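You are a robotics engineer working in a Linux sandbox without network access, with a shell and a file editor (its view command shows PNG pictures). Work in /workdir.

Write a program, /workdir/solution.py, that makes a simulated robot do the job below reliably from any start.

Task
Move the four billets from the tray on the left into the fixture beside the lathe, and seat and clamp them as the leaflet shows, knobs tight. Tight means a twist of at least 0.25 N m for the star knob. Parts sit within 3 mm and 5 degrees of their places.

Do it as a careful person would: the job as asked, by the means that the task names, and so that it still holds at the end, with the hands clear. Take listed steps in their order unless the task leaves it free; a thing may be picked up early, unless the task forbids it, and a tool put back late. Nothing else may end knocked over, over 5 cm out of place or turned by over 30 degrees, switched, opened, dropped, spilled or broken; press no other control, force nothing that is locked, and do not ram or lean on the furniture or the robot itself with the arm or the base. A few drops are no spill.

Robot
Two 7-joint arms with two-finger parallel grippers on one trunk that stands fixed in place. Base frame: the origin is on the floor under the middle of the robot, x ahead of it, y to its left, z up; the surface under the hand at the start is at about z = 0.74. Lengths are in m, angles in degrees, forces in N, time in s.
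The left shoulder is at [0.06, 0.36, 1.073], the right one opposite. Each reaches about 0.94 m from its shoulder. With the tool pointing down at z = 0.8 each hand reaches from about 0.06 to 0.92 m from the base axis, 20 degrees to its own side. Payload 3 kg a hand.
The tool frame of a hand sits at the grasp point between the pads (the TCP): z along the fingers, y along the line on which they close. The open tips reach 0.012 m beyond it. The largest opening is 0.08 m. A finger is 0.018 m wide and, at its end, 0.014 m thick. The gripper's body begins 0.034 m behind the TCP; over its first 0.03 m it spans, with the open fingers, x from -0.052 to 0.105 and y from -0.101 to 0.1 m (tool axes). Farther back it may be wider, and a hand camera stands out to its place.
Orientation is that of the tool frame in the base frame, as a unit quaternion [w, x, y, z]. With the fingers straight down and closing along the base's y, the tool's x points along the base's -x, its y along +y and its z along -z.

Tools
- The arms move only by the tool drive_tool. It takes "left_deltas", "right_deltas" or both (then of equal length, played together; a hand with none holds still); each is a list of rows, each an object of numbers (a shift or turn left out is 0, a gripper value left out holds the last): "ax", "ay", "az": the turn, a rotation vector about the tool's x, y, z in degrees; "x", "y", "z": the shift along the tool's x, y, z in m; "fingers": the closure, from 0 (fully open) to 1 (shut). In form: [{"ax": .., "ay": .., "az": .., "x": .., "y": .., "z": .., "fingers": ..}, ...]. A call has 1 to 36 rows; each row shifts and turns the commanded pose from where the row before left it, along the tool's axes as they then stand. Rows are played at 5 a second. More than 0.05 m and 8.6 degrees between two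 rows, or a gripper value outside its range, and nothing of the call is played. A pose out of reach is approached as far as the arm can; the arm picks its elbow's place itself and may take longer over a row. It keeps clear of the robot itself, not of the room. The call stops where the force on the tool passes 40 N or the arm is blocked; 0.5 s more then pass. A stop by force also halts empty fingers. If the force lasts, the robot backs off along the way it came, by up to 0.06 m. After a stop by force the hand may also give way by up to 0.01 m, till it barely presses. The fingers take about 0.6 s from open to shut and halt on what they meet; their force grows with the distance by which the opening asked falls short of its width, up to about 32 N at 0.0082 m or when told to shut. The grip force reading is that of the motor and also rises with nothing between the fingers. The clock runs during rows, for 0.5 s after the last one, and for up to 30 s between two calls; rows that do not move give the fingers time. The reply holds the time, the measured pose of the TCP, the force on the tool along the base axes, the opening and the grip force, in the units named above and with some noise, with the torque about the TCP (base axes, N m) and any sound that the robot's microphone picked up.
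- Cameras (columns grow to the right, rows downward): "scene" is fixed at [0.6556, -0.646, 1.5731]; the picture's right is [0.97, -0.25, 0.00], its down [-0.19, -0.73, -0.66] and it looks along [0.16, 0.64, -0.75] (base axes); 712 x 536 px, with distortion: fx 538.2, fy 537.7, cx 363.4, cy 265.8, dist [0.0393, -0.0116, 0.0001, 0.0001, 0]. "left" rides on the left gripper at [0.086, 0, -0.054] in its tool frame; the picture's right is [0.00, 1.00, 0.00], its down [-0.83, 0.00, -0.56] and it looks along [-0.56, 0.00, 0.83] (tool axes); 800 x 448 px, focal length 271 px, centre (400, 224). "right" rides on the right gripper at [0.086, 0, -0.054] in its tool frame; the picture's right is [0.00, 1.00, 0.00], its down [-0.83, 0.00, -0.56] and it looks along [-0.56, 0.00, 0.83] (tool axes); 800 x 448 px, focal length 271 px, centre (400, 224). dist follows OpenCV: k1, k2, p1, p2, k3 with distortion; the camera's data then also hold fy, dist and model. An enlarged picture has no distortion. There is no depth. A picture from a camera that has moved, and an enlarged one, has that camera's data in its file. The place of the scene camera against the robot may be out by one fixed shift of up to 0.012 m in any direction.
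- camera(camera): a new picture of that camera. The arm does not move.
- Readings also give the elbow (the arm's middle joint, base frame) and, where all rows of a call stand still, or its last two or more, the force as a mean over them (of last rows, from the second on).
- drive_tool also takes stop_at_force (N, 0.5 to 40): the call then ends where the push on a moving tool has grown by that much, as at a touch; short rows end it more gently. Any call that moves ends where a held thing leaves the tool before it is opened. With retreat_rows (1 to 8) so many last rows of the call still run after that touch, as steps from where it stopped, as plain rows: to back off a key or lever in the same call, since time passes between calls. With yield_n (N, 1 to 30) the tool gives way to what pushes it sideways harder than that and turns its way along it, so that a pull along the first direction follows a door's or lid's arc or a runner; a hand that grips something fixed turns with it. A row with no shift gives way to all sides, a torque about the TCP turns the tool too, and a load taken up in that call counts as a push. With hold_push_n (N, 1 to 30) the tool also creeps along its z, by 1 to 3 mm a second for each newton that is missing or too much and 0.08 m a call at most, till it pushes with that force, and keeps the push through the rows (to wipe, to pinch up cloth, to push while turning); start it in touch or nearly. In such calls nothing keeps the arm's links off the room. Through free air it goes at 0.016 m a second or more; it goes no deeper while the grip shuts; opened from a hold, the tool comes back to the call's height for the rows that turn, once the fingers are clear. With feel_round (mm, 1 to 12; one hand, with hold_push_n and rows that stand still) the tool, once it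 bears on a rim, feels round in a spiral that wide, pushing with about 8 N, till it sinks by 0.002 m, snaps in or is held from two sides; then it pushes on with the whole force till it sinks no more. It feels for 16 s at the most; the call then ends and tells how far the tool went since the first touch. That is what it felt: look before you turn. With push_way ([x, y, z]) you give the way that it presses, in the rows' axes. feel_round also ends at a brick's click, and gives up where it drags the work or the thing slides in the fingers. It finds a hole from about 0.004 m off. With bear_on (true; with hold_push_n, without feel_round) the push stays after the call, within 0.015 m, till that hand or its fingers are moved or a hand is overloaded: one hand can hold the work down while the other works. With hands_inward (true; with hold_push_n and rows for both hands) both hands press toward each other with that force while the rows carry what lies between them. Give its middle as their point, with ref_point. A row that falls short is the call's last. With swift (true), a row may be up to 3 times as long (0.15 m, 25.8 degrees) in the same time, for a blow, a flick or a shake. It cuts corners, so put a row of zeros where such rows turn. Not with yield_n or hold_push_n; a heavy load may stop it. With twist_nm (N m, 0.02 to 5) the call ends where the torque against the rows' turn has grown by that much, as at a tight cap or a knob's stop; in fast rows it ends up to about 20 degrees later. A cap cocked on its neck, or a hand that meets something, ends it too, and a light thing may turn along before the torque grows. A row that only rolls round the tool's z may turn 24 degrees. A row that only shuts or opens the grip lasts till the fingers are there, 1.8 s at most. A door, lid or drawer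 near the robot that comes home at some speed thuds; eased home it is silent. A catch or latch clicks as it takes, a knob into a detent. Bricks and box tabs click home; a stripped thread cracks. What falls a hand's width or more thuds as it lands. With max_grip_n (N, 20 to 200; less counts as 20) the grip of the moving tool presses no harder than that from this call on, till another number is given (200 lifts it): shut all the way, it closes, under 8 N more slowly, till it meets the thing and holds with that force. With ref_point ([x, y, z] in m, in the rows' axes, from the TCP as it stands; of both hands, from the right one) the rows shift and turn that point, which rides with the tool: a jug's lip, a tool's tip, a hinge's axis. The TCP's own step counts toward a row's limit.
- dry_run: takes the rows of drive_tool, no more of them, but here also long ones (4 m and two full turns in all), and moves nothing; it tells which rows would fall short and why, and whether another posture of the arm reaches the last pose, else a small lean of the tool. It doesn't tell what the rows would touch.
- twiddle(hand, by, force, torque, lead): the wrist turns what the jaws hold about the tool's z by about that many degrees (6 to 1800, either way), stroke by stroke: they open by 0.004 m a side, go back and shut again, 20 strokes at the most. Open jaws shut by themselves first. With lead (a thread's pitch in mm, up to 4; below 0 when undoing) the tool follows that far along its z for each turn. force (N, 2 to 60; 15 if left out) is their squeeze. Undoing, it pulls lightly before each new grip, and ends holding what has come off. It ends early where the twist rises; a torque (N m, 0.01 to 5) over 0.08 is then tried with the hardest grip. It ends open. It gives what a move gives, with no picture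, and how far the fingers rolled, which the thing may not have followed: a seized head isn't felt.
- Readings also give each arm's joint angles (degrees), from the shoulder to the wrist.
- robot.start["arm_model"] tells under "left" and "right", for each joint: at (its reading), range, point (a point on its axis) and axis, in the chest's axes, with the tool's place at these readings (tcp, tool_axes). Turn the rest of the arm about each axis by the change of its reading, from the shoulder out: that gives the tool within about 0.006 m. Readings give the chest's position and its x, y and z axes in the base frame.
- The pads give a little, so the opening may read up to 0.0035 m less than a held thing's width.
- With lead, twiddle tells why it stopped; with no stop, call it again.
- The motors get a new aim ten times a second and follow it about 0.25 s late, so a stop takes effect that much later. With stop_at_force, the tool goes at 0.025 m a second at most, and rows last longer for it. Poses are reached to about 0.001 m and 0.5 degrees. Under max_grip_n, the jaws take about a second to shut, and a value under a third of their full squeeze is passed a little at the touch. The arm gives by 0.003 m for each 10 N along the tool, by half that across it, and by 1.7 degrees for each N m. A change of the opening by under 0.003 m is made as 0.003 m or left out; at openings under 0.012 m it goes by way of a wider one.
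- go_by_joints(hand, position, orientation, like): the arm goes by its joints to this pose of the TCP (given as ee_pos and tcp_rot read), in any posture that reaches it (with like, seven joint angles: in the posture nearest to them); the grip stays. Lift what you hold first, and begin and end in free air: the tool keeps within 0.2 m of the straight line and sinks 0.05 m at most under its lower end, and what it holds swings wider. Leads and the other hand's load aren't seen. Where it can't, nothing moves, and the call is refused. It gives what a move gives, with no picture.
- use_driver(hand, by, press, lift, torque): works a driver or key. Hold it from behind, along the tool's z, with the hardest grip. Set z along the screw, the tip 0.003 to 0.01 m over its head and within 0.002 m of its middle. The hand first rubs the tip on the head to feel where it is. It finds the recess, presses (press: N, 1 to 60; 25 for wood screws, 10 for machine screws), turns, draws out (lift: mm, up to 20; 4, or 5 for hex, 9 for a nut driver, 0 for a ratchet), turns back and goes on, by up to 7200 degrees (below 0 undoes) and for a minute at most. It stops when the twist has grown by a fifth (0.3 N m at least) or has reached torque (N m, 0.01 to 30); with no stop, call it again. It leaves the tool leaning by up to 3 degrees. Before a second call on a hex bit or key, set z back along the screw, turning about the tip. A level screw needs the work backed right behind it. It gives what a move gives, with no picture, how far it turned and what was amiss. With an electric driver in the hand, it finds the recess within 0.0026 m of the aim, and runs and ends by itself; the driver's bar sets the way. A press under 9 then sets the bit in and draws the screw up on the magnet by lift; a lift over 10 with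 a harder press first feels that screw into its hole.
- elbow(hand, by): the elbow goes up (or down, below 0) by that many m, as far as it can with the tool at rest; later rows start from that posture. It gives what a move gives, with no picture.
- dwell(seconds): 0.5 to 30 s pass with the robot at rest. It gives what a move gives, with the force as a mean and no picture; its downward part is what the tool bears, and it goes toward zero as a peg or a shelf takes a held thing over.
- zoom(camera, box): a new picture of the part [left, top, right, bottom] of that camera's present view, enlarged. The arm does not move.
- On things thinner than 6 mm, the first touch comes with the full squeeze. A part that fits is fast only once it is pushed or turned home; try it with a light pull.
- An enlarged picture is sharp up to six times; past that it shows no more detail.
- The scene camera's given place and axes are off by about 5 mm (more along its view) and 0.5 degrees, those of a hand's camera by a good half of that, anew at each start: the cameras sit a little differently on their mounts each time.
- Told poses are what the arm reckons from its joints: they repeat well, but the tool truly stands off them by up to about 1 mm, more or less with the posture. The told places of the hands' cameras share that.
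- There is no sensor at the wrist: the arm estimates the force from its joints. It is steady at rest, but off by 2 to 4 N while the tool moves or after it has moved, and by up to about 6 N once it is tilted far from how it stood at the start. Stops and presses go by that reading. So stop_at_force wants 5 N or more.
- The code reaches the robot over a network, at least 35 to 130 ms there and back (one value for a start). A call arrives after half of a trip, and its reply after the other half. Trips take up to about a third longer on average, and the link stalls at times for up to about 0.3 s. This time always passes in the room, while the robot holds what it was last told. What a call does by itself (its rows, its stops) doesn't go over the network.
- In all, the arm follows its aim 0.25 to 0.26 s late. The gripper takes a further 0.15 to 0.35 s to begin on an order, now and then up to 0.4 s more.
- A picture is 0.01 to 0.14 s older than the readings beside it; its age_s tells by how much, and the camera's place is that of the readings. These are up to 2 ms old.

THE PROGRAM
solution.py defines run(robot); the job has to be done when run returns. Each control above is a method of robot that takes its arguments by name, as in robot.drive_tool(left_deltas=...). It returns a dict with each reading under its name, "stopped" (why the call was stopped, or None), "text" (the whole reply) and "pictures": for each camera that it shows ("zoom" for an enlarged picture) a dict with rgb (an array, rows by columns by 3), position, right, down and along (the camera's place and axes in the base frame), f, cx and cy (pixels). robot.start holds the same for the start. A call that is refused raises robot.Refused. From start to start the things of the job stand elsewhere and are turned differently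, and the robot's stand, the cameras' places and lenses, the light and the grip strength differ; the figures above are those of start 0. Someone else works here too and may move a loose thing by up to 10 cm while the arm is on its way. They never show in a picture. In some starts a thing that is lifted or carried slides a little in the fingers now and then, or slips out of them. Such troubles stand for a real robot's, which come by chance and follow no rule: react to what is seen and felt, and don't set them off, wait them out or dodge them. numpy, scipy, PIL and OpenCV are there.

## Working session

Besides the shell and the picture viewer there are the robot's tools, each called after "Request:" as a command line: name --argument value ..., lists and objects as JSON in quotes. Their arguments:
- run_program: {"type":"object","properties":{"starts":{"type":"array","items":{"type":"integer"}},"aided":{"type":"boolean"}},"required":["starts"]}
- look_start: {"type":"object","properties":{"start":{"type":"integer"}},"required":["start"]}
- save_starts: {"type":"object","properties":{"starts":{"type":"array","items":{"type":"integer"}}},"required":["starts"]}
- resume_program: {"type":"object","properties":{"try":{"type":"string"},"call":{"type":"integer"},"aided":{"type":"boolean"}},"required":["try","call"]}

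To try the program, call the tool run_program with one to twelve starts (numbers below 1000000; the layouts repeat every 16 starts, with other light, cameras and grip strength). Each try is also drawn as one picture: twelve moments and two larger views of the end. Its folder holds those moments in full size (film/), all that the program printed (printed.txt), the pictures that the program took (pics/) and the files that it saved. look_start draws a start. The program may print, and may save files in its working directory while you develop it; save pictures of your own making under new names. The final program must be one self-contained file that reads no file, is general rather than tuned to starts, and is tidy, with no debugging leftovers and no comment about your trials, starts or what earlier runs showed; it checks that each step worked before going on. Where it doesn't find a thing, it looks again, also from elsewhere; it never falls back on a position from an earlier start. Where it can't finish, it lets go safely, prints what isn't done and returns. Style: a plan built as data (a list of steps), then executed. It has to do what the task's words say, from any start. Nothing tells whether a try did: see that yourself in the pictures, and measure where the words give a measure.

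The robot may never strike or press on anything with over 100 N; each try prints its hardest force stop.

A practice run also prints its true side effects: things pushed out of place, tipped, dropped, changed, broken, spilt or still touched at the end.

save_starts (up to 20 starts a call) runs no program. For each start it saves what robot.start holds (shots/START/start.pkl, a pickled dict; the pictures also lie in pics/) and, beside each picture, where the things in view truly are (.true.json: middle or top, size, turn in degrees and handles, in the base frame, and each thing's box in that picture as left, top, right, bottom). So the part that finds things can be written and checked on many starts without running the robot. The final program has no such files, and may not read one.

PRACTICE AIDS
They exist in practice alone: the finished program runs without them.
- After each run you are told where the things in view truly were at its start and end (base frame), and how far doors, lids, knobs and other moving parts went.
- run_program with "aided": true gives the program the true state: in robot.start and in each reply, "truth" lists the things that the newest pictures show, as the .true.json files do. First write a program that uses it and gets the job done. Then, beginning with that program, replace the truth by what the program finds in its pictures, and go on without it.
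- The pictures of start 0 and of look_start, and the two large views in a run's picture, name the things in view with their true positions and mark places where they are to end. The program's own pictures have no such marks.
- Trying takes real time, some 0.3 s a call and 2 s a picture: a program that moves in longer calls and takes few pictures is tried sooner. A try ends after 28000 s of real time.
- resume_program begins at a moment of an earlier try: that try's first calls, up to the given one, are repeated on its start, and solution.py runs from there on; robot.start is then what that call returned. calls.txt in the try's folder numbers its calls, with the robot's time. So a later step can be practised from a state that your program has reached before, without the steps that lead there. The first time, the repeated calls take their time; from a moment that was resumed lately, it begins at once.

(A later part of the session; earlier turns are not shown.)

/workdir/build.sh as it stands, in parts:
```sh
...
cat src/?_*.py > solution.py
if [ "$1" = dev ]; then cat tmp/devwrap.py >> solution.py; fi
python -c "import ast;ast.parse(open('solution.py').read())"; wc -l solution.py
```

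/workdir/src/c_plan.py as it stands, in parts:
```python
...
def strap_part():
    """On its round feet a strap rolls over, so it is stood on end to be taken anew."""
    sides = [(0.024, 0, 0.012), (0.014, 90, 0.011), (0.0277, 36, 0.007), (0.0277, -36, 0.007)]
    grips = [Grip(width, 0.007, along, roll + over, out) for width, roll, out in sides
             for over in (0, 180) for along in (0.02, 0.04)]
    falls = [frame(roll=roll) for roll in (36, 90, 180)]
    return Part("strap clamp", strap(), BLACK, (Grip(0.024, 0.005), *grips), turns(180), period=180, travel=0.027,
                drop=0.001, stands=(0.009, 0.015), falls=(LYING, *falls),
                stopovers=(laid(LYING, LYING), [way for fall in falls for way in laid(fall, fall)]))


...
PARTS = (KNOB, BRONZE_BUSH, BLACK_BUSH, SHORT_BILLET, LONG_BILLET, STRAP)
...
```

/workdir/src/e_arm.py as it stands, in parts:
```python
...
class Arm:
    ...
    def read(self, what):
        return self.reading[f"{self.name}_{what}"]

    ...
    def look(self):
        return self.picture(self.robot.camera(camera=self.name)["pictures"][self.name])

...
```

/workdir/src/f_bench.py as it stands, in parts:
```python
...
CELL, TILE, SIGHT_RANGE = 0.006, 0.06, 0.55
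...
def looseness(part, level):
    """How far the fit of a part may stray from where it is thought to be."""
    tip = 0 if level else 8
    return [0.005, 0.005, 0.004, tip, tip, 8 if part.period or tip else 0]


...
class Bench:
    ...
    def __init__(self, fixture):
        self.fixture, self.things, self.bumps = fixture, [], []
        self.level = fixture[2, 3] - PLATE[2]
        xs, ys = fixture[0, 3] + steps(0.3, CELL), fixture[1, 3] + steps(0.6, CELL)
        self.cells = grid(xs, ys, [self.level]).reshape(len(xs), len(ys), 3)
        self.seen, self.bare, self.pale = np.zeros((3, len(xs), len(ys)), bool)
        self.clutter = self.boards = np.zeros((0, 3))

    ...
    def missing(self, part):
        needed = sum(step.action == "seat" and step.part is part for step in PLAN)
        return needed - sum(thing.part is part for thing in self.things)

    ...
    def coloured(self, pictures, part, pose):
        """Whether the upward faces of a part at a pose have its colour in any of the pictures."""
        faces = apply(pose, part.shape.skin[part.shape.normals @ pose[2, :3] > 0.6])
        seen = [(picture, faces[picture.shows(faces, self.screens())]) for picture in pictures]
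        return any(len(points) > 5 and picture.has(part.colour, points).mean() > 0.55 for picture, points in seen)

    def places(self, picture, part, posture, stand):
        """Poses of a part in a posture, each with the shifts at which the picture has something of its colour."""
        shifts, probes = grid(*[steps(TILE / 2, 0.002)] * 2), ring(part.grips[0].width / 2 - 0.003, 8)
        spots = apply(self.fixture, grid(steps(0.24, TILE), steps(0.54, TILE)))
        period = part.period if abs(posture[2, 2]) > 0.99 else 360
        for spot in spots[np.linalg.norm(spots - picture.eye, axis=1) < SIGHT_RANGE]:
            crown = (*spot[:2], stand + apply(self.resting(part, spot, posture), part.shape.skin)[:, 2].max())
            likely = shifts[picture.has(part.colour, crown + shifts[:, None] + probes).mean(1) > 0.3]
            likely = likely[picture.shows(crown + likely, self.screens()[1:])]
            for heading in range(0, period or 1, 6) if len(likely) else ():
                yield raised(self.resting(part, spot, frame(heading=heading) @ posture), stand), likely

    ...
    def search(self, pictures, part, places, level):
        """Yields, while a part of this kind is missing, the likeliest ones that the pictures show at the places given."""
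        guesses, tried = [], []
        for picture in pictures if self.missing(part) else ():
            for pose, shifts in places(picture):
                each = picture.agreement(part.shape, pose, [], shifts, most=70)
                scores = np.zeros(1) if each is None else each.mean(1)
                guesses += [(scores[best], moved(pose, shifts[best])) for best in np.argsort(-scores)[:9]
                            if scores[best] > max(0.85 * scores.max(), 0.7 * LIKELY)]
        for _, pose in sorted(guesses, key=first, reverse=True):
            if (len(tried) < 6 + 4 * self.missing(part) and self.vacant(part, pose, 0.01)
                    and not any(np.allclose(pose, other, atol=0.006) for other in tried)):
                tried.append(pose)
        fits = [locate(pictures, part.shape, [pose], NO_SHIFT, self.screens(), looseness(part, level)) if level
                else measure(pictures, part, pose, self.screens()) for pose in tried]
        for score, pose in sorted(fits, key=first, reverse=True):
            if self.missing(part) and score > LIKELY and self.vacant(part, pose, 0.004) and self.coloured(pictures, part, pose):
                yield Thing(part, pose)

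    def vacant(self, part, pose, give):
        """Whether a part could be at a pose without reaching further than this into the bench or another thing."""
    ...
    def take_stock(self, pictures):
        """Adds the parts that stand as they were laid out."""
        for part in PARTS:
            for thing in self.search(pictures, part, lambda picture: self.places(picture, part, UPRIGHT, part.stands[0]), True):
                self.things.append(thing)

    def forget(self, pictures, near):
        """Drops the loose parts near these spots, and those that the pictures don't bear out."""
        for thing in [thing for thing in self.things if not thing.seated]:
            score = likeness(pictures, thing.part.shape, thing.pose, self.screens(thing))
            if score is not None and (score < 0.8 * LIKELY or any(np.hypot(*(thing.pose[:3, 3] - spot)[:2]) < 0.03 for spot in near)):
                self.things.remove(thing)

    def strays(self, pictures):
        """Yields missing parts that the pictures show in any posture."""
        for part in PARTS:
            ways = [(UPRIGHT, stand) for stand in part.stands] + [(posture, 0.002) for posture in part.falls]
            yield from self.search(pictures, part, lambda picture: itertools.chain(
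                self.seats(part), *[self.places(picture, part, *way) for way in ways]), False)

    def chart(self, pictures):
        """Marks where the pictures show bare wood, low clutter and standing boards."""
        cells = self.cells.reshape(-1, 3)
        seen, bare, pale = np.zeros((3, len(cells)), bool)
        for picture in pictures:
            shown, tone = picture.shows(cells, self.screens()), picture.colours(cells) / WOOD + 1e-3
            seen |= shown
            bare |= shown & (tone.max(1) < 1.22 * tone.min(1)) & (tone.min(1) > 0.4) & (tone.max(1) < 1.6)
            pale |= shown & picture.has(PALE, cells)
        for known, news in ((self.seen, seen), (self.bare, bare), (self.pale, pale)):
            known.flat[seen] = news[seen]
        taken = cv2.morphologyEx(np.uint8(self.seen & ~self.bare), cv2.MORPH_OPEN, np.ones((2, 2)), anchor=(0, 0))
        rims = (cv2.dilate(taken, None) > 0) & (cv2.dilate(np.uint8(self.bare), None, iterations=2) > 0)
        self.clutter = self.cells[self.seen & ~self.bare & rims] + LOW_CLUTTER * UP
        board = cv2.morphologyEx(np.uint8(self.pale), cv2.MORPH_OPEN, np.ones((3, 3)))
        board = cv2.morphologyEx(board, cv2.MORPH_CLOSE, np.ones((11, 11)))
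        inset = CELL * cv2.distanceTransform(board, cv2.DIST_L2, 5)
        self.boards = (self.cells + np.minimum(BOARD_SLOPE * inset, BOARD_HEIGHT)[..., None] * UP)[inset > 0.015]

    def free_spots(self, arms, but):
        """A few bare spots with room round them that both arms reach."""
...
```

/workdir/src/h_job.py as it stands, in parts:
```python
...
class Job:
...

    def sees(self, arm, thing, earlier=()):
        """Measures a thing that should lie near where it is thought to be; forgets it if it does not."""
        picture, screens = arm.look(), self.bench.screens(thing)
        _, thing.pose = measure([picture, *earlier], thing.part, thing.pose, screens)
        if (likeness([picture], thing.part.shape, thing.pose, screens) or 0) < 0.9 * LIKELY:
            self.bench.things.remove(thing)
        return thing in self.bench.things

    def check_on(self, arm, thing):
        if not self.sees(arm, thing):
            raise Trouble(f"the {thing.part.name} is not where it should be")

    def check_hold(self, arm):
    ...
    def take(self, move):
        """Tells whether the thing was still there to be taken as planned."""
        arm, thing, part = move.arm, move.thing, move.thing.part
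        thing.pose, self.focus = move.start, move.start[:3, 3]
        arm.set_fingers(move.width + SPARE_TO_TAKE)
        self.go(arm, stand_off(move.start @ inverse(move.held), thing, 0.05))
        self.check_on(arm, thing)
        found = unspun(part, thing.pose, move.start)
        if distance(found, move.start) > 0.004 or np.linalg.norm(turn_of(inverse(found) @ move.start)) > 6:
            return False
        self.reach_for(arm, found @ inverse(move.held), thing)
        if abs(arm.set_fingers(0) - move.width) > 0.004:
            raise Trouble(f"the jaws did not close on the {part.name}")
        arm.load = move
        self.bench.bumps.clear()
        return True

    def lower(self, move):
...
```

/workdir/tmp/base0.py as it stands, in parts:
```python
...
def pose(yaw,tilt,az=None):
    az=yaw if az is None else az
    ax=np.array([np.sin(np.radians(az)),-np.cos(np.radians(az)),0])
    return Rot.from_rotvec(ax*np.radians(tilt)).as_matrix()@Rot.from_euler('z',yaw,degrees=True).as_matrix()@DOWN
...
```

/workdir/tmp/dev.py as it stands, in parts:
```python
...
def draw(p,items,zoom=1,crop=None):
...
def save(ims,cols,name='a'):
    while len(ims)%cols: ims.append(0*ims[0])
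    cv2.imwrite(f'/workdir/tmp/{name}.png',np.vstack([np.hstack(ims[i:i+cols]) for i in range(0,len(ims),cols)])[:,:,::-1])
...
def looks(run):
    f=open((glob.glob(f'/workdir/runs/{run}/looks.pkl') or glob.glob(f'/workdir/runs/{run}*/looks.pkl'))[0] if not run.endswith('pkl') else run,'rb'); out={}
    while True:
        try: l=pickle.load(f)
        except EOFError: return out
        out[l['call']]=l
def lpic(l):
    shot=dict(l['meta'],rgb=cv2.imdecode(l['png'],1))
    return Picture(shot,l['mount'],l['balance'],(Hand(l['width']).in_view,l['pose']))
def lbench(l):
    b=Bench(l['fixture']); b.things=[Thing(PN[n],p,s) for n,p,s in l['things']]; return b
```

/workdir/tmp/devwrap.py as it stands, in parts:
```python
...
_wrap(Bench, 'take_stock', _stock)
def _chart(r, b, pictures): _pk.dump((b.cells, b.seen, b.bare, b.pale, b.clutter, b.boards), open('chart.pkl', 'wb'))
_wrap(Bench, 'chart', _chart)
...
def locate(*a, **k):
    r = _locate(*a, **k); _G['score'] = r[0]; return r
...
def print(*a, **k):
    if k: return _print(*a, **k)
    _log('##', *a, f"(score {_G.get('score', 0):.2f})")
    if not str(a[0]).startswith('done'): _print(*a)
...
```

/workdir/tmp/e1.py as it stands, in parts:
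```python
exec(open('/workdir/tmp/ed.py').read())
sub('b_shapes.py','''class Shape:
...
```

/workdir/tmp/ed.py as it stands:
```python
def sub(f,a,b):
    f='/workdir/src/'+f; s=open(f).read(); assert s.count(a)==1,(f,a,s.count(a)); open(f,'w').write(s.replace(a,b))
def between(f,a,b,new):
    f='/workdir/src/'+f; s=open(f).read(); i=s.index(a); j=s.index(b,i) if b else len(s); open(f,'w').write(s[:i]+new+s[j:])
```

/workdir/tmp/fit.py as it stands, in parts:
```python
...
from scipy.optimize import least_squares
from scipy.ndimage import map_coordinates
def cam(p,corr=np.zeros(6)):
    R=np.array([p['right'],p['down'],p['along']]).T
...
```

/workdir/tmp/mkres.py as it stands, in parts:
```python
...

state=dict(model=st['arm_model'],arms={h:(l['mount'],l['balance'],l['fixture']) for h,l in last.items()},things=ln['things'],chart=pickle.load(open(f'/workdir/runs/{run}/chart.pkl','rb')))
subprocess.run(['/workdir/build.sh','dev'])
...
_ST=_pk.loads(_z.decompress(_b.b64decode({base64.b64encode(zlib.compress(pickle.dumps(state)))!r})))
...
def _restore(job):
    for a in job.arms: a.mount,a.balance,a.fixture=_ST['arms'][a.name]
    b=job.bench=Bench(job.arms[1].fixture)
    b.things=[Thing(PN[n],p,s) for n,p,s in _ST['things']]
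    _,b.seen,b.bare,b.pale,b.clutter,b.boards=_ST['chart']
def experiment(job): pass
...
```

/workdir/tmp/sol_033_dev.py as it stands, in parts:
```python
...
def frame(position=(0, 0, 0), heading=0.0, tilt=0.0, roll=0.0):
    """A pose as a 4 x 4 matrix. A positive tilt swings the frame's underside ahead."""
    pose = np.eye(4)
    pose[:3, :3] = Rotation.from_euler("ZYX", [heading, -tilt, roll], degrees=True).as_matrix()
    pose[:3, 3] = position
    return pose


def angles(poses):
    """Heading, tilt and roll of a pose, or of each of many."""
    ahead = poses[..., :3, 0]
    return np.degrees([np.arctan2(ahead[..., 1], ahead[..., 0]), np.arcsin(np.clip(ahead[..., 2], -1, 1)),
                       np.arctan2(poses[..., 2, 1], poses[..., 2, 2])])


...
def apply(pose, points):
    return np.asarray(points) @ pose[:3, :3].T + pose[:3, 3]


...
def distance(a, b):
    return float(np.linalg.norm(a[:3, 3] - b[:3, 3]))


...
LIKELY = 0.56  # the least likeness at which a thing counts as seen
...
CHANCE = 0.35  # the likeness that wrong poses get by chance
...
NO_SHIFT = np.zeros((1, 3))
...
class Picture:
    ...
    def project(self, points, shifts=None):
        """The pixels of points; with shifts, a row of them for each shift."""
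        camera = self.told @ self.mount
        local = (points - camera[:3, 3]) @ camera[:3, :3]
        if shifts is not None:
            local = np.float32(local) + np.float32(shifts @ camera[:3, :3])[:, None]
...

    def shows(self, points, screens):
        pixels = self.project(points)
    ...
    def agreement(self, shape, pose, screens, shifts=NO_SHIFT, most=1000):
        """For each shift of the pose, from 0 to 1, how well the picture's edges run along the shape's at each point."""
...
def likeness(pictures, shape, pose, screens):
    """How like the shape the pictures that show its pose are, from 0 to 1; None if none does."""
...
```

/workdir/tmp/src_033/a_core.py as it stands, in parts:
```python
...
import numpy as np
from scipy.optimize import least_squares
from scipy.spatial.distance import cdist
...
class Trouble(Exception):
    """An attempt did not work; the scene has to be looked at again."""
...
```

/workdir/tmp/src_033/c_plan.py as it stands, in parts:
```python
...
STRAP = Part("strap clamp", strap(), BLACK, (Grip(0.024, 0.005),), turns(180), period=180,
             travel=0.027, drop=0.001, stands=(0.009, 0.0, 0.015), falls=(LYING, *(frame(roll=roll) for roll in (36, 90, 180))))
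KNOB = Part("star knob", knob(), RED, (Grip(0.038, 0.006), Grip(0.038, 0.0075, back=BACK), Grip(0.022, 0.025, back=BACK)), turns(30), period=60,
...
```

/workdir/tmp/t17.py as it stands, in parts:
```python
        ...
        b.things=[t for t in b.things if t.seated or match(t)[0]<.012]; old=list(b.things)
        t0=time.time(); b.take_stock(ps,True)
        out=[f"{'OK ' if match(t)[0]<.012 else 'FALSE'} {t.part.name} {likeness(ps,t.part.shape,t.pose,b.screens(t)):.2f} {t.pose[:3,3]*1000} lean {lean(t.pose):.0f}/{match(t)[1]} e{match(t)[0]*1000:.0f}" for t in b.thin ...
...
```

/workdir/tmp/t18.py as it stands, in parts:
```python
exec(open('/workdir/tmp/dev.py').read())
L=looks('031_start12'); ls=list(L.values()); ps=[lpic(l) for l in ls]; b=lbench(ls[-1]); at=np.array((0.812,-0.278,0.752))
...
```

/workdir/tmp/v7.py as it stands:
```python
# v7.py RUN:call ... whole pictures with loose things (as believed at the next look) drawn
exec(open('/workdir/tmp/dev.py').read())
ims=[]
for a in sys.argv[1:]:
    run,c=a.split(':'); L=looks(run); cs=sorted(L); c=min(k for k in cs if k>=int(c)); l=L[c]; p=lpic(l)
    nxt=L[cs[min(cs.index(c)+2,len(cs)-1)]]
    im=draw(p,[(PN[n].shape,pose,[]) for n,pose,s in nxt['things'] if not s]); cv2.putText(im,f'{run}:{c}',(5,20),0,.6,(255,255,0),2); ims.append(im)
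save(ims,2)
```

```bash
cd /workdir; grep -v "feel\|ease\|stock" runs/036_start12/trace.txt | cut -c1-190 | head -64
```

```text
[5 581s 65r]   stray 0.72 [ 822.1 -273.4  749.7] [113.4  -0.   89.2]
[6 581s 67r]   seen True strap clamp 0.73 [ 821.4 -273.9  752.4] [113.7   0.6  89.4] lean 89 err [-0.2 -0.1  0.3] ttilt 90
[6 581s 100r] MOVE right strap clamp relay 0.0 w14 lean 89>90 pick [ 823.  -295.2  763.1] [-66.7  31.4   0.8] sl 56 put [602.2   3.7 785.7] [135. -58.   0.] sl 140
[9 616s 121r]   on True strap clamp 0.76 [ 821.2 -274.7  750.3] [-66.5  -0.6 -94.5] lean 94 err [-0.4 -0.9 -0.9] ttilt 90
[14 624s 128r]   took True 0.0139 43.0
[17 634s 150r]   hold 0.51 loc [ 0.2 -0.4  0.5] shift [ 0.4 -0.   0.7] turn [ 0.1 -0.6  0.3] err [-0.5  0.6 -0.2] ttilt 90
[25 645s 163r] MOVE left strap clamp final 0.19 w24 lean 90>0 pick [608.5  -5.5 803.7] [-135.  -60.   -0.] sl 138 put [780.4 -99.6 823.2] [-0.1 30.   0. ] sl 23
[31 664s 178r]   on True strap clamp 0.91 [606.5  -9.  802.9] [-81.1 -90.   55.1] lean 90 err [ 0.1  1.2 -1.1] ttilt 90
[36 671s 185r]   took True 0.024 43.3
[39 681s 212r]   hold 0.76 loc [-0.5 -0.1  0.6] shift [-0.   0.1 -1.4] turn [-0.   3.1 -0.3] err [ 0.7  0.2 -2.5] ttilt 1
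[57 697s 242r]   on True strap clamp 0.71 [780.6 -98.7 827.6] [0.1 0.  0. ] lean 0 err [0.6 0.3 0.1] ttilt 0
[57 697s 242r]   is_at True [0.3 0.9 0.5] [0.1 0.  0. ]
[64 722s 271r] THROWN [ 751.2 -224.   814.3] [54.9  6.2 -3.8]
[70 767s 358r]   stray 0.81 [ 764.1 -231.6  737.7] [ 46.6  -0.2 177.7]
[71 767s 360r]   seen True strap clamp 0.80 [ 763.8 -231.7  738.1] [ 46.6  -0.3 178.1] lean 178 err [ 0.6  0.6 -1.4] ttilt 180
[71 767s 391r] MOVE right strap clamp relay 0.0 w24 lean 178>180 pick [ 777.1 -216.6  757. ] [46.7  1.7 -1.9] sl 75 put [618.4 186.4 760.7] [90.  2. -0.] sl 22
[74 802s 414r]   on True strap clamp 0.84 [ 763.2 -231.2  739. ] [ 46.6   0.1 179.9] lean 180 err [ 0.2  0.8 -0.5] ttilt 180
[79 809s 421r]   took True 0.0238 43.5
[81 817s 433r]   hold 0.80 loc [0. 0. 0.] shift [-0.1 -0.3  0.6] turn [-0.   0.7  0.1] err [-0.2  0.3 -1. ] ttilt 180
[89 827s 447r] MOVE left strap clamp relay 0.02 w24 lean 180>90 pick [618.4 146.4 758.7] [-90. -52.  -0.] sl 105 put [618.4   4.4 825.7] [-135.   38.    0.] sl 100
[93 843s 460r]   on True strap clamp 0.87 [618.4 166.5 739.2] [-89.5  -1.1 179.8] lean 179 err [ 0.4  0.3 -0.3] ttilt 180
[98 851s 467r]   took True 0.0238 42.9
[100 856s 477r]   hold 0.86 loc [0. 0. 0.] shift [ 0.1 -0.4 -1.5] turn [-0. -3.  0.] err [-2.  -1.7 -2.4] ttilt 89
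[108 865s 489r] MOVE left strap clamp final 0.19 w24 lean 90>0 pick [608.5  -5.5 803.7] [-135.  -60.   -0.] sl 138 put [780.4 -99.6 823.2] [-0.1 30.   0. ] sl 23
[111 872s 494r]   on True strap clamp 0.92 [607.8  -6.1 802.8] [-116.8  -89.9   17.8] lean 90 err [ 0.2  1.4 -1.2] ttilt 90
[111 872s 494r]   took False 0.0379 0.0
[111 872s 494r] MOVE left strap clamp final 0.2 w24 lean 90>0 pick [611.3  -2.5 802.8] [-134.6  -61.9    0. ] sl 135 put [780.4 -99.6 823.2] [-0.1 28.   0. ] sl 19
[114 875s 497r]   on True strap clamp 0.91 [607.8  -6.1 802.7] [-57.  -90.   77.9] lean 90 err [ 0.2  1.3 -1.3] ttilt 90
[119 882s 503r]   took True 0.024 42.7
[122 892s 526r]   hold 0.90 loc [-0.1  0.2  0.6] shift [1.3 0.7 2.9] turn [-0.  -0.4 -0.3] err [0.6 0.2 1.1] ttilt 1
[140 909s 560r]   on True strap clamp 0.75 [780.3 -99.9 827.5] [0. 0. 0.] lean 0 err [ 0.3  0.1 -0. ] ttilt 0
[140 909s 560r]   is_at True [-0.1 -0.3  0.3] [0.1 0.  0. ]
[147 933s 593r] THROWN [ 782.8 -267.3  826.5] [-37.2  15.1   1.9]
[153 981s 668r]   stray 0.81 [ 783.6 -268.8  765.7] [141.3   0.    0. ]
[154 981s 669r]   seen True strap clamp 0.84 [ 783.6 -268.1  761.7] [141.3   0.    0. ] lean 0 err [ 0.6 -0.1  1.2] ttilt 0
[154 981s 669r] MOVE right strap clamp final 0.35 w24 lean 0>0 pick [ 783.6 -268.1  756.7] [141.3   0.    0. ] sl 68 put [ 780.4 -100.1  822.5] [-0.3  0.   0. ] sl 40
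[157 989s 676r]   on True strap clamp 0.90 [ 783.6 -267.5  760.1] [141.4   0.    0. ] lean 0 err [ 0.6  0.5 -0.4] ttilt 0
[162 996s 683r]   took True 0.024 43.0
[164 1003s 706r]   hold 0.79 loc [0.2 0.6 0.6] shift [0.6 0.5 0.7] turn [ 0.5 -0.  -0.1] err [ 1.4 -0.1 -0.4] ttilt 0
[182 1020s 739r]   on True strap clamp 0.84 [ 780.2 -100.   826.8] [-0.4  0.   0. ] lean 0 err [ 0.2 -0.  -0.7] ttilt 0
[182 1020s 739r]   is_at True [-0.3  0.1  0.4] [-0.1  0.   0. ]
[188 1034s 763r] THROWN [ 733.  -236.9  819.1] [ 5.3  2.7 -4.8]
[194 1079s 846r]   stray 0.88 [ 733.3 -238.7  758.9] [176.3   0.2   3.8]
[195 1079s 848r]   seen True strap clamp 0.86 [ 733.4 -239.1  759.7] [176.4   0.7  -0.4] lean 1 err [ 0.2 -0.  -0.8] ttilt 0
[195 1079s 848r] MOVE right strap clamp final 0.2 w24 lean 1>0 pick [ 733.3 -239.   754.7] [-3.6 -0.7  0.4] sl 111 put [ 780.4 -100.1  822.5] [-0.3  0.   0. ] sl 40
[198 1084s 853r]   on True strap clamp 0.86 [ 733.1 -238.8  760.6] [-3.7 -0.2  1.1] lean 1 err [0.  0.4 0.1] ttilt 0
[202 1090s 860r]   took True 0.024 43.2
[204 1095s 877r]   hold 0.80 loc [-0.   0.2  0.4] shift [0.1 0.4 0.7] turn [ 0.   0.2 -0.2] err [ 0.2 -0.1 -0.4] ttilt 0
[220 1110s 906r]   on True strap clamp 0.85 [ 780.5 -100.   826.7] [-0.4  0.   0. ] lean 0 err [ 0.5  0.  -0.8] ttilt 0
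[220 1110s 906r]   is_at True [0.  0.1 0.2] [-0.2  0.   0. ]
[226 1123s 931r] THROWN [ 720.3 -279.   832.5] [-12.    9.7  24. ]
[233 1174s 1015r]   stray 0.60 [1003.9   36.2  753.5] [-114.3    0.1   98.8]
[234 1174s 1016r]   seen True strap clamp 0.55 [1003.8   37.1  753.8] [-116.1    0.2  101.9] lean 102 err [233.   32.6 -74. ] ttilt 0
[234 1174s 1019r] ## seat the right strap clamp: no hand can bring a strap clamp to its place (score 0.55)
[240 1191s 1037r] ## seat the right strap clamp: no hand can bring a strap clamp to its place (score 0.55)
[246 1207s 1053r] ## seat the right strap clamp: no hand can bring a strap clamp to its place (score 0.55)
[252 1226s 1071r] ## seat the right strap clamp: no hand can bring a strap clamp to its place (score 0.55)
[258 1241s 1087r] ## seat the right strap clamp: no hand can bring a strap clamp to its place (score 0.55)
[264 1257s 1104r] ## seat the right strap clamp: no hand can bring a strap clamp to its place (score 0.55)
[270 1273s 1121r] ## seat the right strap clamp: no hand can bring a strap clamp to its place (score 0.55)
[276 1288s 1137r] ## seat the right strap clamp: no hand can bring a strap clamp to its place (score 0.55)
[282 1307s 1154r] ## seat the right strap clamp: no hand can bring a strap clamp to its place (score 0.55)
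[288 1322s 1168r] ## seat the right strap clamp: no hand can bring a strap clamp to its place (score 0.55)
[288 1322s 1168r] ## Stopping: could not seat the right strap clamp (score 0.55)
```

View /workdir/runs/036_start12/film.png

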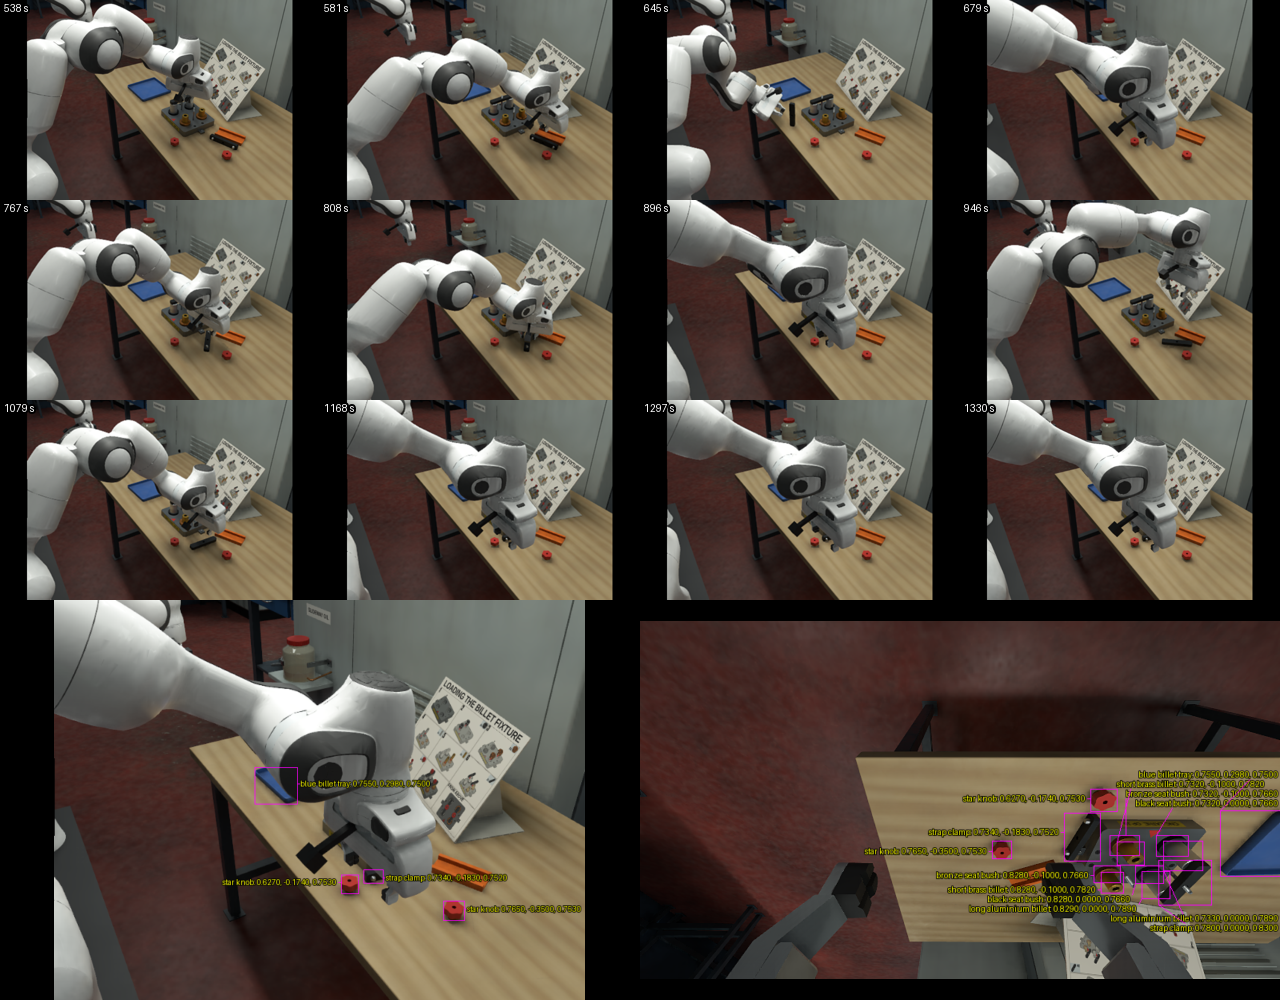

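```bash
cd /workdir; grep "stock" runs/036_start12/trace.txt | head -7; python tmp/v7.py 036_start12:229 036_start12:232 036_start12:234 036_start12:237
```

```text
[4 546s 5r] stock True missing [('strap clamp', 1)]
[69 734s 282r] stock True missing [('strap clamp', 1)]
[152 946s 607r] stock True missing [('strap clamp', 1)]
[193 1044s 773r] stock True missing [('strap clamp', 1)]
[231 1133s 941r] stock True missing [('strap clamp', 1)]
[240 1191s 1034r] stock True missing []
[246 1207s 1051r] stock True missing []
```

View /workdir/tmp/a.png

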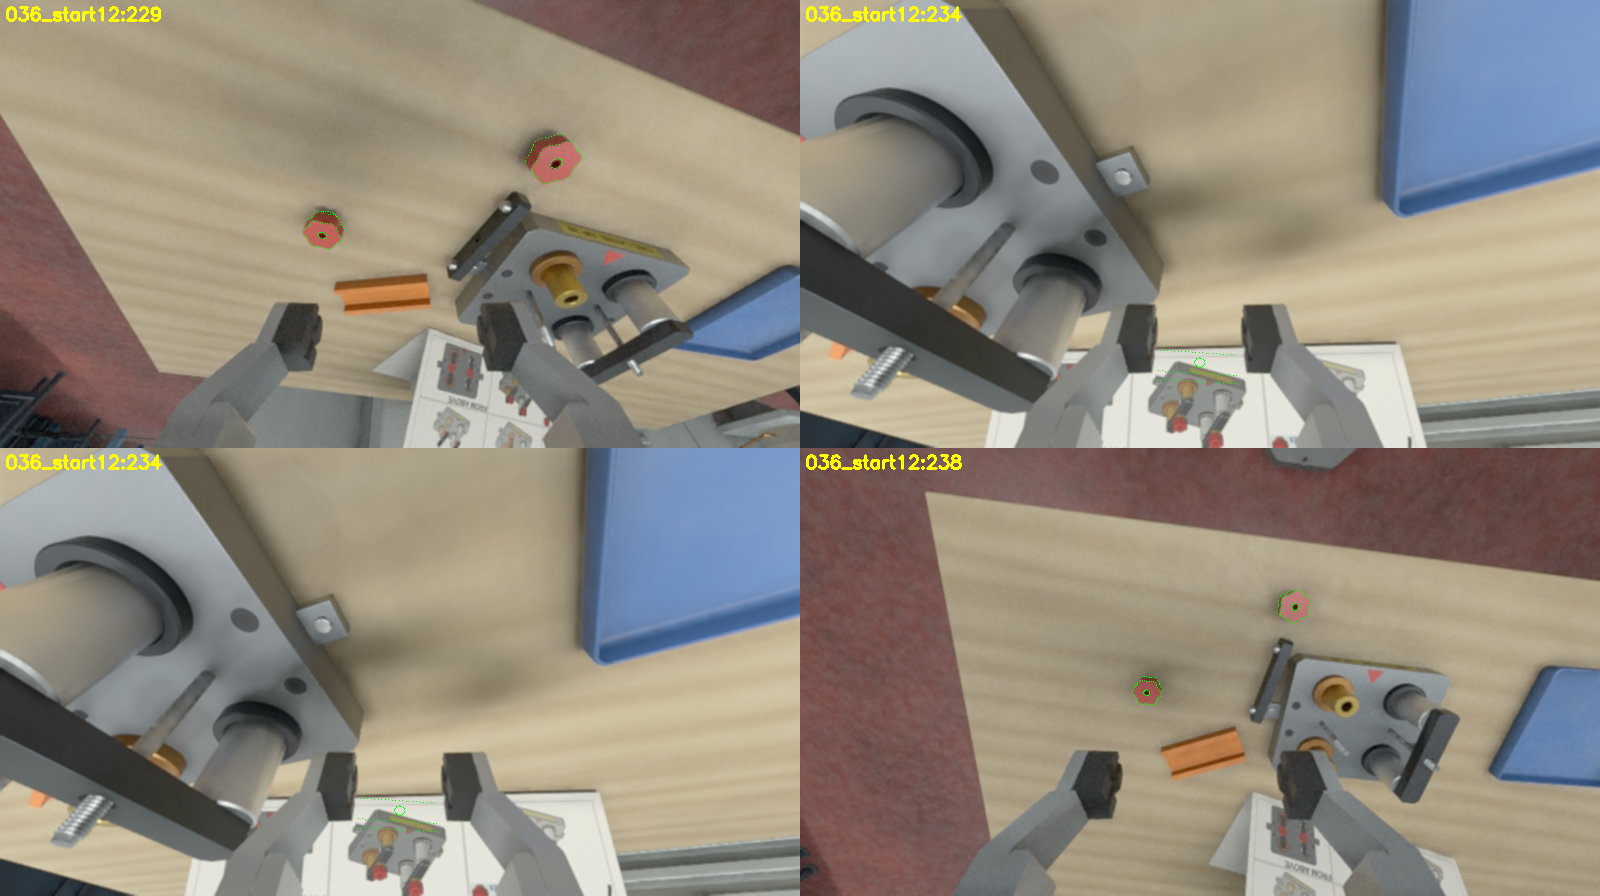

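```bash
cd /workdir; cat > tmp/t19.py <<'E'
# t19.py RUN:call:partkey -> details of the stray search
exec(open('/workdir/tmp/dev.py').read())
np.set_printoptions(precision=0)
run,c,key=sys.argv[1].split(':'); c=int(c); L=looks(run); cs=sorted(L)
ls=[L[k] for k in cs[cs.index(c)-1:cs.index(c)+1]]; ps=[lpic(l) for l in ls]; b=lbench(ls[-1])
_,b.seen,b.bare,b.pale,b.clutter,b.boards=pickle.load(open(f'/workdir/runs/{run}/chart.pkl','rb'))
part=next(p for p in PARTS if key in p.name)
b.things=[t for t in b.things if t.seated or t.part is not part]
print([(t['centre'],t['tilt'],t['yaw']) for t in ls[-1]['truth'] if key in t['name']])
m=measure
def measure(pictures,part,pose,screens):
    t=time.time(); s,p=m(pictures,part,pose,screens)
    print(f"{likeness(pictures,part.shape,pose,screens):.2f}",pose[:3,3]*1000,angles(pose),'->',f'{s:.2f}',p[:3,3]*1000,angles(p),b.vacant(part,p,.004),b.coloured(pictures,part,p),f'{time.time()-t:.1f}s'); return s,p
t=time.time()
for th in b.strays(ps): print('yield',th.pose[:3,3]*1000)
print(time.time()-t)
E
python tmp/t19.py 036_start12:231:clamp
```

```text
[([0.734, -0.183, 0.752], 90, -110.0), ([0.78, 0.0, 0.83], 0, -90.0)]
0.26 [795.   7. 789.] [84.  0. 36.] -> 0.43 [799.  19. 790.] [ 94. -11.  27.] True True 0.2s
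0.65 [ 552. -205.  753.] [90.  0. 90.] -> 0.64 [ 552. -197.  753.] [90. -0. 93.] True True 0.3s
0.52 [ 552. -217.  753.] [90.  0. 90.] -> 0.50 [ 552. -208.  750.] [90.  0. 94.] True True 0.3s
0.58 [ 808. -602.  759.] [ 0.  0. 36.] -> 0.58 [ 811. -605.  758.] [ 4.  3. 36.] True False 0.3s
0.58 [ 800. -604.  759.] [ 0.  0. 36.] -> 0.59 [ 803. -605.  758.] [ 5.  4. 36.] True False 0.3s
0.29 [797.  15. 789.] [84.  0. 36.] -> 0.43 [799.  18. 790.] [ 94. -12.  27.] True True 0.2s
0.66 [ 734. -188.  753.] [-12.   0.  90.] -> 0.72 [ 734. -187.  753.] [-8. -2. 92.] True True 0.4s
0.60 [ 735. -188.  753.] [-6.  0. 90.] -> 0.72 [ 734. -187.  753.] [-8. -2. 92.] True True 0.4s
0.53 [ 956. -100.  759.] [78.  0. 36.] -> 0.56 [ 955. -100.  757.] [76. -3. 37.] True False 0.4s
0.49 [553. -63. 753.] [90.  0. 90.] -> 0.43 [552. -67. 749.] [90. -0. 94.] True True 0.4s
yield [ 734. -187.  753.]
yield [ 734. -187.  753.]
yield [ 552. -197.  753.]
46.14953684806824
```

```bash
cd /workdir; python - <<'E'
exec(open('tmp/ed.py').read())
sub('a_core.py','from scipy.optimize','from scipy.ndimage import map_coordinates\nfrom scipy.optimize')
sub('c_plan.py','stands=(0.009, 0.015)','stands=(0.009, 0.0, 0.015)')
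sub('f_bench.py','''        self.clutter = self.boards''','''        self.top = np.ones(self.seen.shape)  # where a part can lie
        self.clutter = self.boards''')
sub('f_bench.py','''            likely = likely[picture.shows(crown + likely, self.screens()[1:])]
''','''            on_top = map_coordinates(self.top, (spot + likely - self.cells[0, 0]).T[:2] / CELL, order=0) > 0
            likely = likely[on_top & picture.shows(crown + likely, self.screens()[1:])]
''')
sub('f_bench.py','''[inset > 0.015]
''','''[inset > 0.015]
        self.top = cv2.fillConvexPoly(0 * board, cv2.convexHull(cv2.findNonZero(np.uint8(self.bare))), 1) * (inset < 0.015)
''')
sub('f_bench.py','''            if (len(tried) < 6 + 4 * self.missing(part) and self.vacant(part, pose, 0.01)
                    and not any(np.allclose(pose, other, atol=0.006) for other in tried)):
''','''            if (len(tried) < 12 + 4 * self.missing(part) and not any(np.allclose(pose, other, atol=0.006) for other in tried)
                    and self.vacant(part, pose, 0.01) and self.coloured(pictures, part, pose)):
''')
between('h_job.py','    def sees(','    def check_on','''    def sees(self, arm, thing, earlier=()):
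        """Measures a thing that should lie near where it is thought to be; forgets it if it does not.
        One that only earlier pictures from afar vouch for has to show plainly."""
        picture, screens, part = arm.look(), self.bench.screens(thing), thing.part
        _, thing.pose = measure([picture, *earlier], part, thing.pose, screens)
        self.bench.things.remove(thing)
        score = likeness([picture], part.shape, thing.pose, screens) or 0.0
        if score > LIKELY and self.bench.coloured([picture], part, thing.pose) if earlier else score > 0.9 * LIKELY:
            self.bench.things.append(thing)
        return thing in self.bench.things

''')
sub('h_job.py','''            self.bench.bumps.clear()
            raise Trouble(f"no hand''','''            self.bench.bumps.clear()
            self.bench.things.remove(thing)
            raise Trouble(f"no hand''')
for f in ['tmp/devwrap.py']:
    s=open(f).read().replace('b.clutter, b.boards)','b.clutter, b.boards, b.top)'); open(f,'w').write(s)
s=open('tmp/dev.py').read()+'''
def lchart(b,path):
    c=pickle.load(open(path if path.endswith('pkl') else f'/workdir/runs/{path}/chart.pkl','rb')); _,b.seen,b.bare,b.pale=c[:4]; b.chart([])
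'''
open('tmp/dev.py','w').write(s)
import re
for f in ['tmp/t19.py','tmp/t17.py']:
    s=open(f).read(); s=re.sub(r"_,b.seen,b.bare,b.pale,b.clutter,b.boards=pickle.load.*","lchart(b,run)",s); open(f,'w').write(s)
s=open('tmp/mkres.py').read().replace("_,b.seen,b.bare,b.pale,b.clutter,b.boards=_ST['chart']","_,b.seen,b.bare,b.pale=_ST['chart'][:4]; b.chart([])"); open('tmp/mkres.py','w').write(s)
s=open('tmp/t17.py').read().replace("b.take_stock(ps,True)","b.forget(ps,[]); [b.things.append(t) for t in b.strays(ps)]"); open('tmp/t17.py','w').write(s)
E
python tmp/t19.py 036_start12:231:clamp; (timeout 500 python tmp/t17.py 030_start1 030_start3 030_start5 030_start6 > tmp/o1.txt 2>&1 &  timeout 500 python tmp/t17.py 030_start7 030_start10 030_start12 030_start15 > tmp/o2.txt 2>&1; wait); cut -c1-260 tmp/o1.txt tmp/o2.txt
```

```text
[([0.734, -0.183, 0.752], 90, -110.0), ([0.78, 0.0, 0.83], 0, -90.0)]
0.26 [795.   7. 789.] [84.  0. 36.] -> 0.43 [799.  19. 790.] [ 94. -11.  27.] True True 0.2s
0.58 [ 804. -604.  759.] [ 0.  0. 36.] -> 0.60 [ 807. -604.  759.] [ 8.  6. 36.] True False 0.3s
0.29 [797.  15. 789.] [84.  0. 36.] -> 0.43 [799.  18. 790.] [ 94. -12.  27.] True True 0.2s
0.66 [ 734. -188.  753.] [-12.   0.  90.] -> 0.72 [ 734. -187.  753.] [-8. -2. 92.] True True 0.4s
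0.60 [ 735. -188.  753.] [-6.  0. 90.] -> 0.72 [ 734. -187.  753.] [-8. -2. 92.] True True 0.4s
0.25 [ 772. -164.  759.] [ 0.  0. 36.] -> 0.41 [ 777. -155.  758.] [-1.  4. 44.] False True 0.3s
0.15 [780.  14. 783.] [-90.   0.  90.] -> 0.29 [786.  11. 781.] [-114.    3.   93.] True True 0.2s
0.64 [ 736. -174.  753.] [168.   0.  90.] -> 0.71 [ 736. -173.  753.] [172.   2.  88.] True True 0.4s
0.57 [ 856. -605.  759.] [ 0.  0. 36.] -> 0.59 [ 863. -596.  765.] [ 5.  4. 36.] True False 0.3s
0.58 [ 830. -605.  759.] [ 0.  0. 36.] -> 0.60 [ 831. -603.  760.] [ 3.  2. 36.] True False 0.3s
0.57 [ 724. -186.  753.] [-12.   0.  90.] -> 0.72 [ 734. -188.  753.] [-8. -2. 92.] True True 0.4s
0.34 [ 956. -105.  769.] [78.  0.  0.] -> 0.48 [ 962. -103.  764.] [ 76.   4. -15.] True False 0.4s
0.11 [780.  22. 783.] [-90.   0.  90.] -> 0.20 [791.  10. 784.] [-98.   2.  84.] True True 0.3s
0.17 [801.  14. 783.] [90.  0. 90.] -> 0.33 [809.  15. 787.] [116.   5.  91.] False True 0.2s
0.39 [966. -63. 753.] [-102.    0.   90.] -> 0.51 [960. -71. 751.] [-100.   -4.  106.] True True 0.3s
0.54 [ 712. -184.  753.] [-12.   0.  90.] -> 0.58 [ 723. -186.  753.] [-8. -1. 92.] True True 0.4s
yield [ 734. -187.  753.]
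yield [ 734. -187.  753.]
yield [ 734. -188.  753.]
yield [ 736. -173.  753.]
yield [ 723. -186.  753.]
47.529568672180176
030_start1 47 24s OK  black seat bush 0.88 [643. 161. 766.] lean 0/0 e3
030_start1 108 10s OK  bronze seat bush 0.85 [709. 138. 767.] lean 0/0 e2
030_start1 222 16s OK  long aluminium billet 0.70 [751. 246. 753.] lean 103/90 e7
030_start1 239 0s
030_start1 253 0s
030_start1 266 13s OK  long aluminium billet 0.73 [777. 310. 762.] lean 95/90 e11
030_start1 288 14s FALSE long aluminium billet 0.65 [ 707. -131.  800.] lean 92/0 e144
030_start1 293 13s MISSING long aluminium billet [([0.751, 0.287, 0.762], 90, [0, 0])]
030_start1 298 12s OK  long aluminium billet 0.62 [731. 254. 758.] lean 92/90 e3
030_start1 303 18s OK  long aluminium billet 0.63 [767. 321. 760.] lean 90/90 e3
030_start1 366 7s OK  short brass billet 0.81 [ 828. -100.  812.] lean 1/0 e1
030_start3 49 19s OK  black seat bush 0.91 [633. 159. 768.] lean 0/0 e2
030_start3 66 24s OK  black seat bush 0.74 [851. 107. 766.] lean 78/77 e2
030_start3 70 21s OK  black seat bush 0.68 [853. 107. 767.] lean 77/77 e3
030_start3 75 20s OK  black seat bush 0.67 [852. 105. 767.] lean 75/77 e2
030_start3 107 0s
030_start3 113 0s
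030_start3 119 0s
030_start3 125 0s
030_start3 131 0s
030_start3 137 0s
030_start3 143 0s
030_start3 149 0s
030_start3 155 0s
030_start5 46 21s OK  black seat bush 0.85 [839. 112. 768.] lean 0/0 e1
030_start5 62 24s OK  black seat bush 0.81 [840. 111. 768.] lean 0/0 e2
030_start5 78 21s OK  black seat bush 0.84 [840. 111. 768.] lean 0/0 e1
030_start5 143 9s OK  bronze seat bush 0.90 [711. 123. 768.] lean 0/0 e1
030_start5 176 9s OK  bronze seat bush 0.85 [835. 101. 768.] lean 0/0 e2
030_start5 215 10s OK  long aluminium billet 0.82 [737. 374. 820.] lean 0/0 e1
030_start5 307 8s OK  short brass billet 0.85 [612. -99. 801.] lean 0/0 e1
030_start6 96 9s OK  bronze seat bush 0.87 [734. 118. 769.] lean 0/0 e3
030_start6 160 19s OK  long aluminium billet 0.75 [819.  18. 855.] lean 0/0 e2
030_start6 256 8s OK  short brass billet 0.89 [632. -27. 801.] lean 0/0 e2
030_start6 302 2s OK  short brass billet 0.90 [703. 355. 807.] lean 0/0 e3
030_start6 348 42s OK  strap clamp 0.82 [ 866. -319.  768.] lean 0/0 e2
030_start6 363 52s MISSING strap clamp [([0.795, -0.041, 0.782], 90, [1, 1])]
030_start7 46 18s OK  black seat bush 0.88 [611. 128. 767.] lean 0/0 e1
030_start7 109 11s OK  bronze seat bush 0.84 [766. -66. 797.] lean 0/0 e2
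030_start7 125 8s OK  bronze seat bush 0.91 [777. -59. 798.] lean 0/0 e1
030_start7 174 9s OK  bronze seat bush 0.92 [732. -99. 780.] lean 1/0 e1
030_start7 228 15s MISSING long aluminium billet [([0.102, 0.309, 0.018], 90, [0, 1])]
030_start7 233 11s FALSE long aluminium billet 0.65 [ 688. -145.  793.] lean 93/0 e179
030_start7 239 12s FALSE long aluminium billet 0.68 [866. -27. 801.] lean 74/0 e76
030_start7 245 15s MISSING long aluminium billet [([0.102, 0.309, 0.018], 90, [1, 0])]
030_start7 250 10s FALSE long aluminium billet 0.62 [ 689. -140.  790.] lean 92/0 e174
030_start7 255 12s MISSING long aluminium billet [([0.102, 0.309, 0.018], 90, [0, 1])]
030_start7 260 14s MISSING long aluminium billet [([0.102, 0.309, 0.018], 90, [1, 1])]
030_start7 266 13s FALSE long aluminium billet 0.64 [863. -33. 803.] lean 78/0 e79
030_start7 271 11s FALSE long aluminium billet 0.60 [687. -30. 802.] lean 92/0 e109
030_start7 277 13s MISSING long aluminium billet [([0.102, 0.309, 0.018], 90, [1, 0])]
030_start7 283 15s MISSING long aluminium billet [([0.102, 0.309, 0.018], 90, [0, 1])]
030_start7 289 15s MISSING long aluminium billet [([0.102, 0.309, 0.018], 90, [0, 1])]
030_start7 295 15s MISSING long aluminium billet [([0.102, 0.309, 0.018], 90, [0, 0])]
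030_start7 301 15s MISSING long aluminium billet [([0.102, 0.309, 0.018], 90, [1, 0])]
030_start10 41 20s OK  black seat bush 0.88 [652. 113. 770.] lean 0/0 e2
030_start10 79 25s OK  black seat bush 0.85 [766. 126. 769.] lean 0/0 e2
030_start12 242 7s OK  short brass billet 0.86 [675. -64. 800.] lean 0/0 e2
030_start12 311 46s OK  strap clamp 0.72 [ 821. -275.  752.] lean 89/90 e1
030_start12 317 41s OK  strap clamp 0.72 [ 821. -275.  751.] lean 89/90 e2
030_start12 323 43s OK  strap clamp 0.72 [ 819. -272.  757.] lean 88/90 e5
030_start12 329 57s OK  strap clamp 0.76 [ 821. -275.  751.] lean 90/90 e2
```

```bash
cd /workdir; cat > tmp/v8.py <<'E'
# v8.py RUN:call:key[:zoom] ... picture + overlay with measure() from the believed pose, and the flipped one
exec(open('/workdir/tmp/dev.py').read())
ims=[]
for a in sys.argv[1:]:
    run,c,key,*z=a.split(':'); l=looks(run)[int(c)]; p=lpic(l); z=float(z[0]) if z else 2; b=lbench(l)
    th=min([t for t in b.things if key in t.part.name and not t.seated],key=lambda t:distance(t.pose,l['pose']))
    pose=l['pose']@l['load'][1] if l['load'] else th.pose
    s,pose=measure([p],th.part,pose,b.screens(th))
    s2,flip=locate([p],th.part.shape,[pose@frame((0,0,-.014),roll=180)],NO_SHIFT,b.screens(th),looseness(th.part,False))
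    ev=[(p.agreement(th.part.shape,q,b.screens(th))-CHANCE).sum().round(1) for q in (pose,flip)]
    print(a,round(s,2),round(s2,2),ev)
    for items in ([],[(th.part.shape,pose,[])]):
        im=draw(p,items,zoom=z)
        c0=(p.project(apply(pose,[0,0,-.012]))*z)
        im=cv2.getRectSubPix(im,(500,500),(float(c0[0]),float(c0[1]))); cv2.putText(im,a,(5,20),0,.6,(255,255,0),2); ims.append(im)
save(ims,4)
E
python tmp/v8.py 036_start12:6:clamp:2.5 036_start12:31:clamp:1.5 036_start12:71:clamp:2.5 036_start12:9:clamp:1.5 036_start12:111:clamp:1.5 036_start12:154:clamp:2
```

```text
036_start12:6:clamp:2.5 0.78 0.77 [np.float32(58.5), np.float32(55.8)]
036_start12:31:clamp:1.5 0.91 0.74 [np.float32(54.1), np.float32(38.1)]
036_start12:71:clamp:2.5 0.78 0.84 [np.float32(61.1), np.float32(68.9)]
036_start12:9:clamp:1.5 0.76 0.67 [np.float32(29.2), np.float32(23.0)]
036_start12:111:clamp:1.5 0.92 0.72 [np.float32(55.0), np.float32(36.9)]
036_start12:154:clamp:2 0.83 0.7 [np.float32(67.3), np.float32(49.9)]
```

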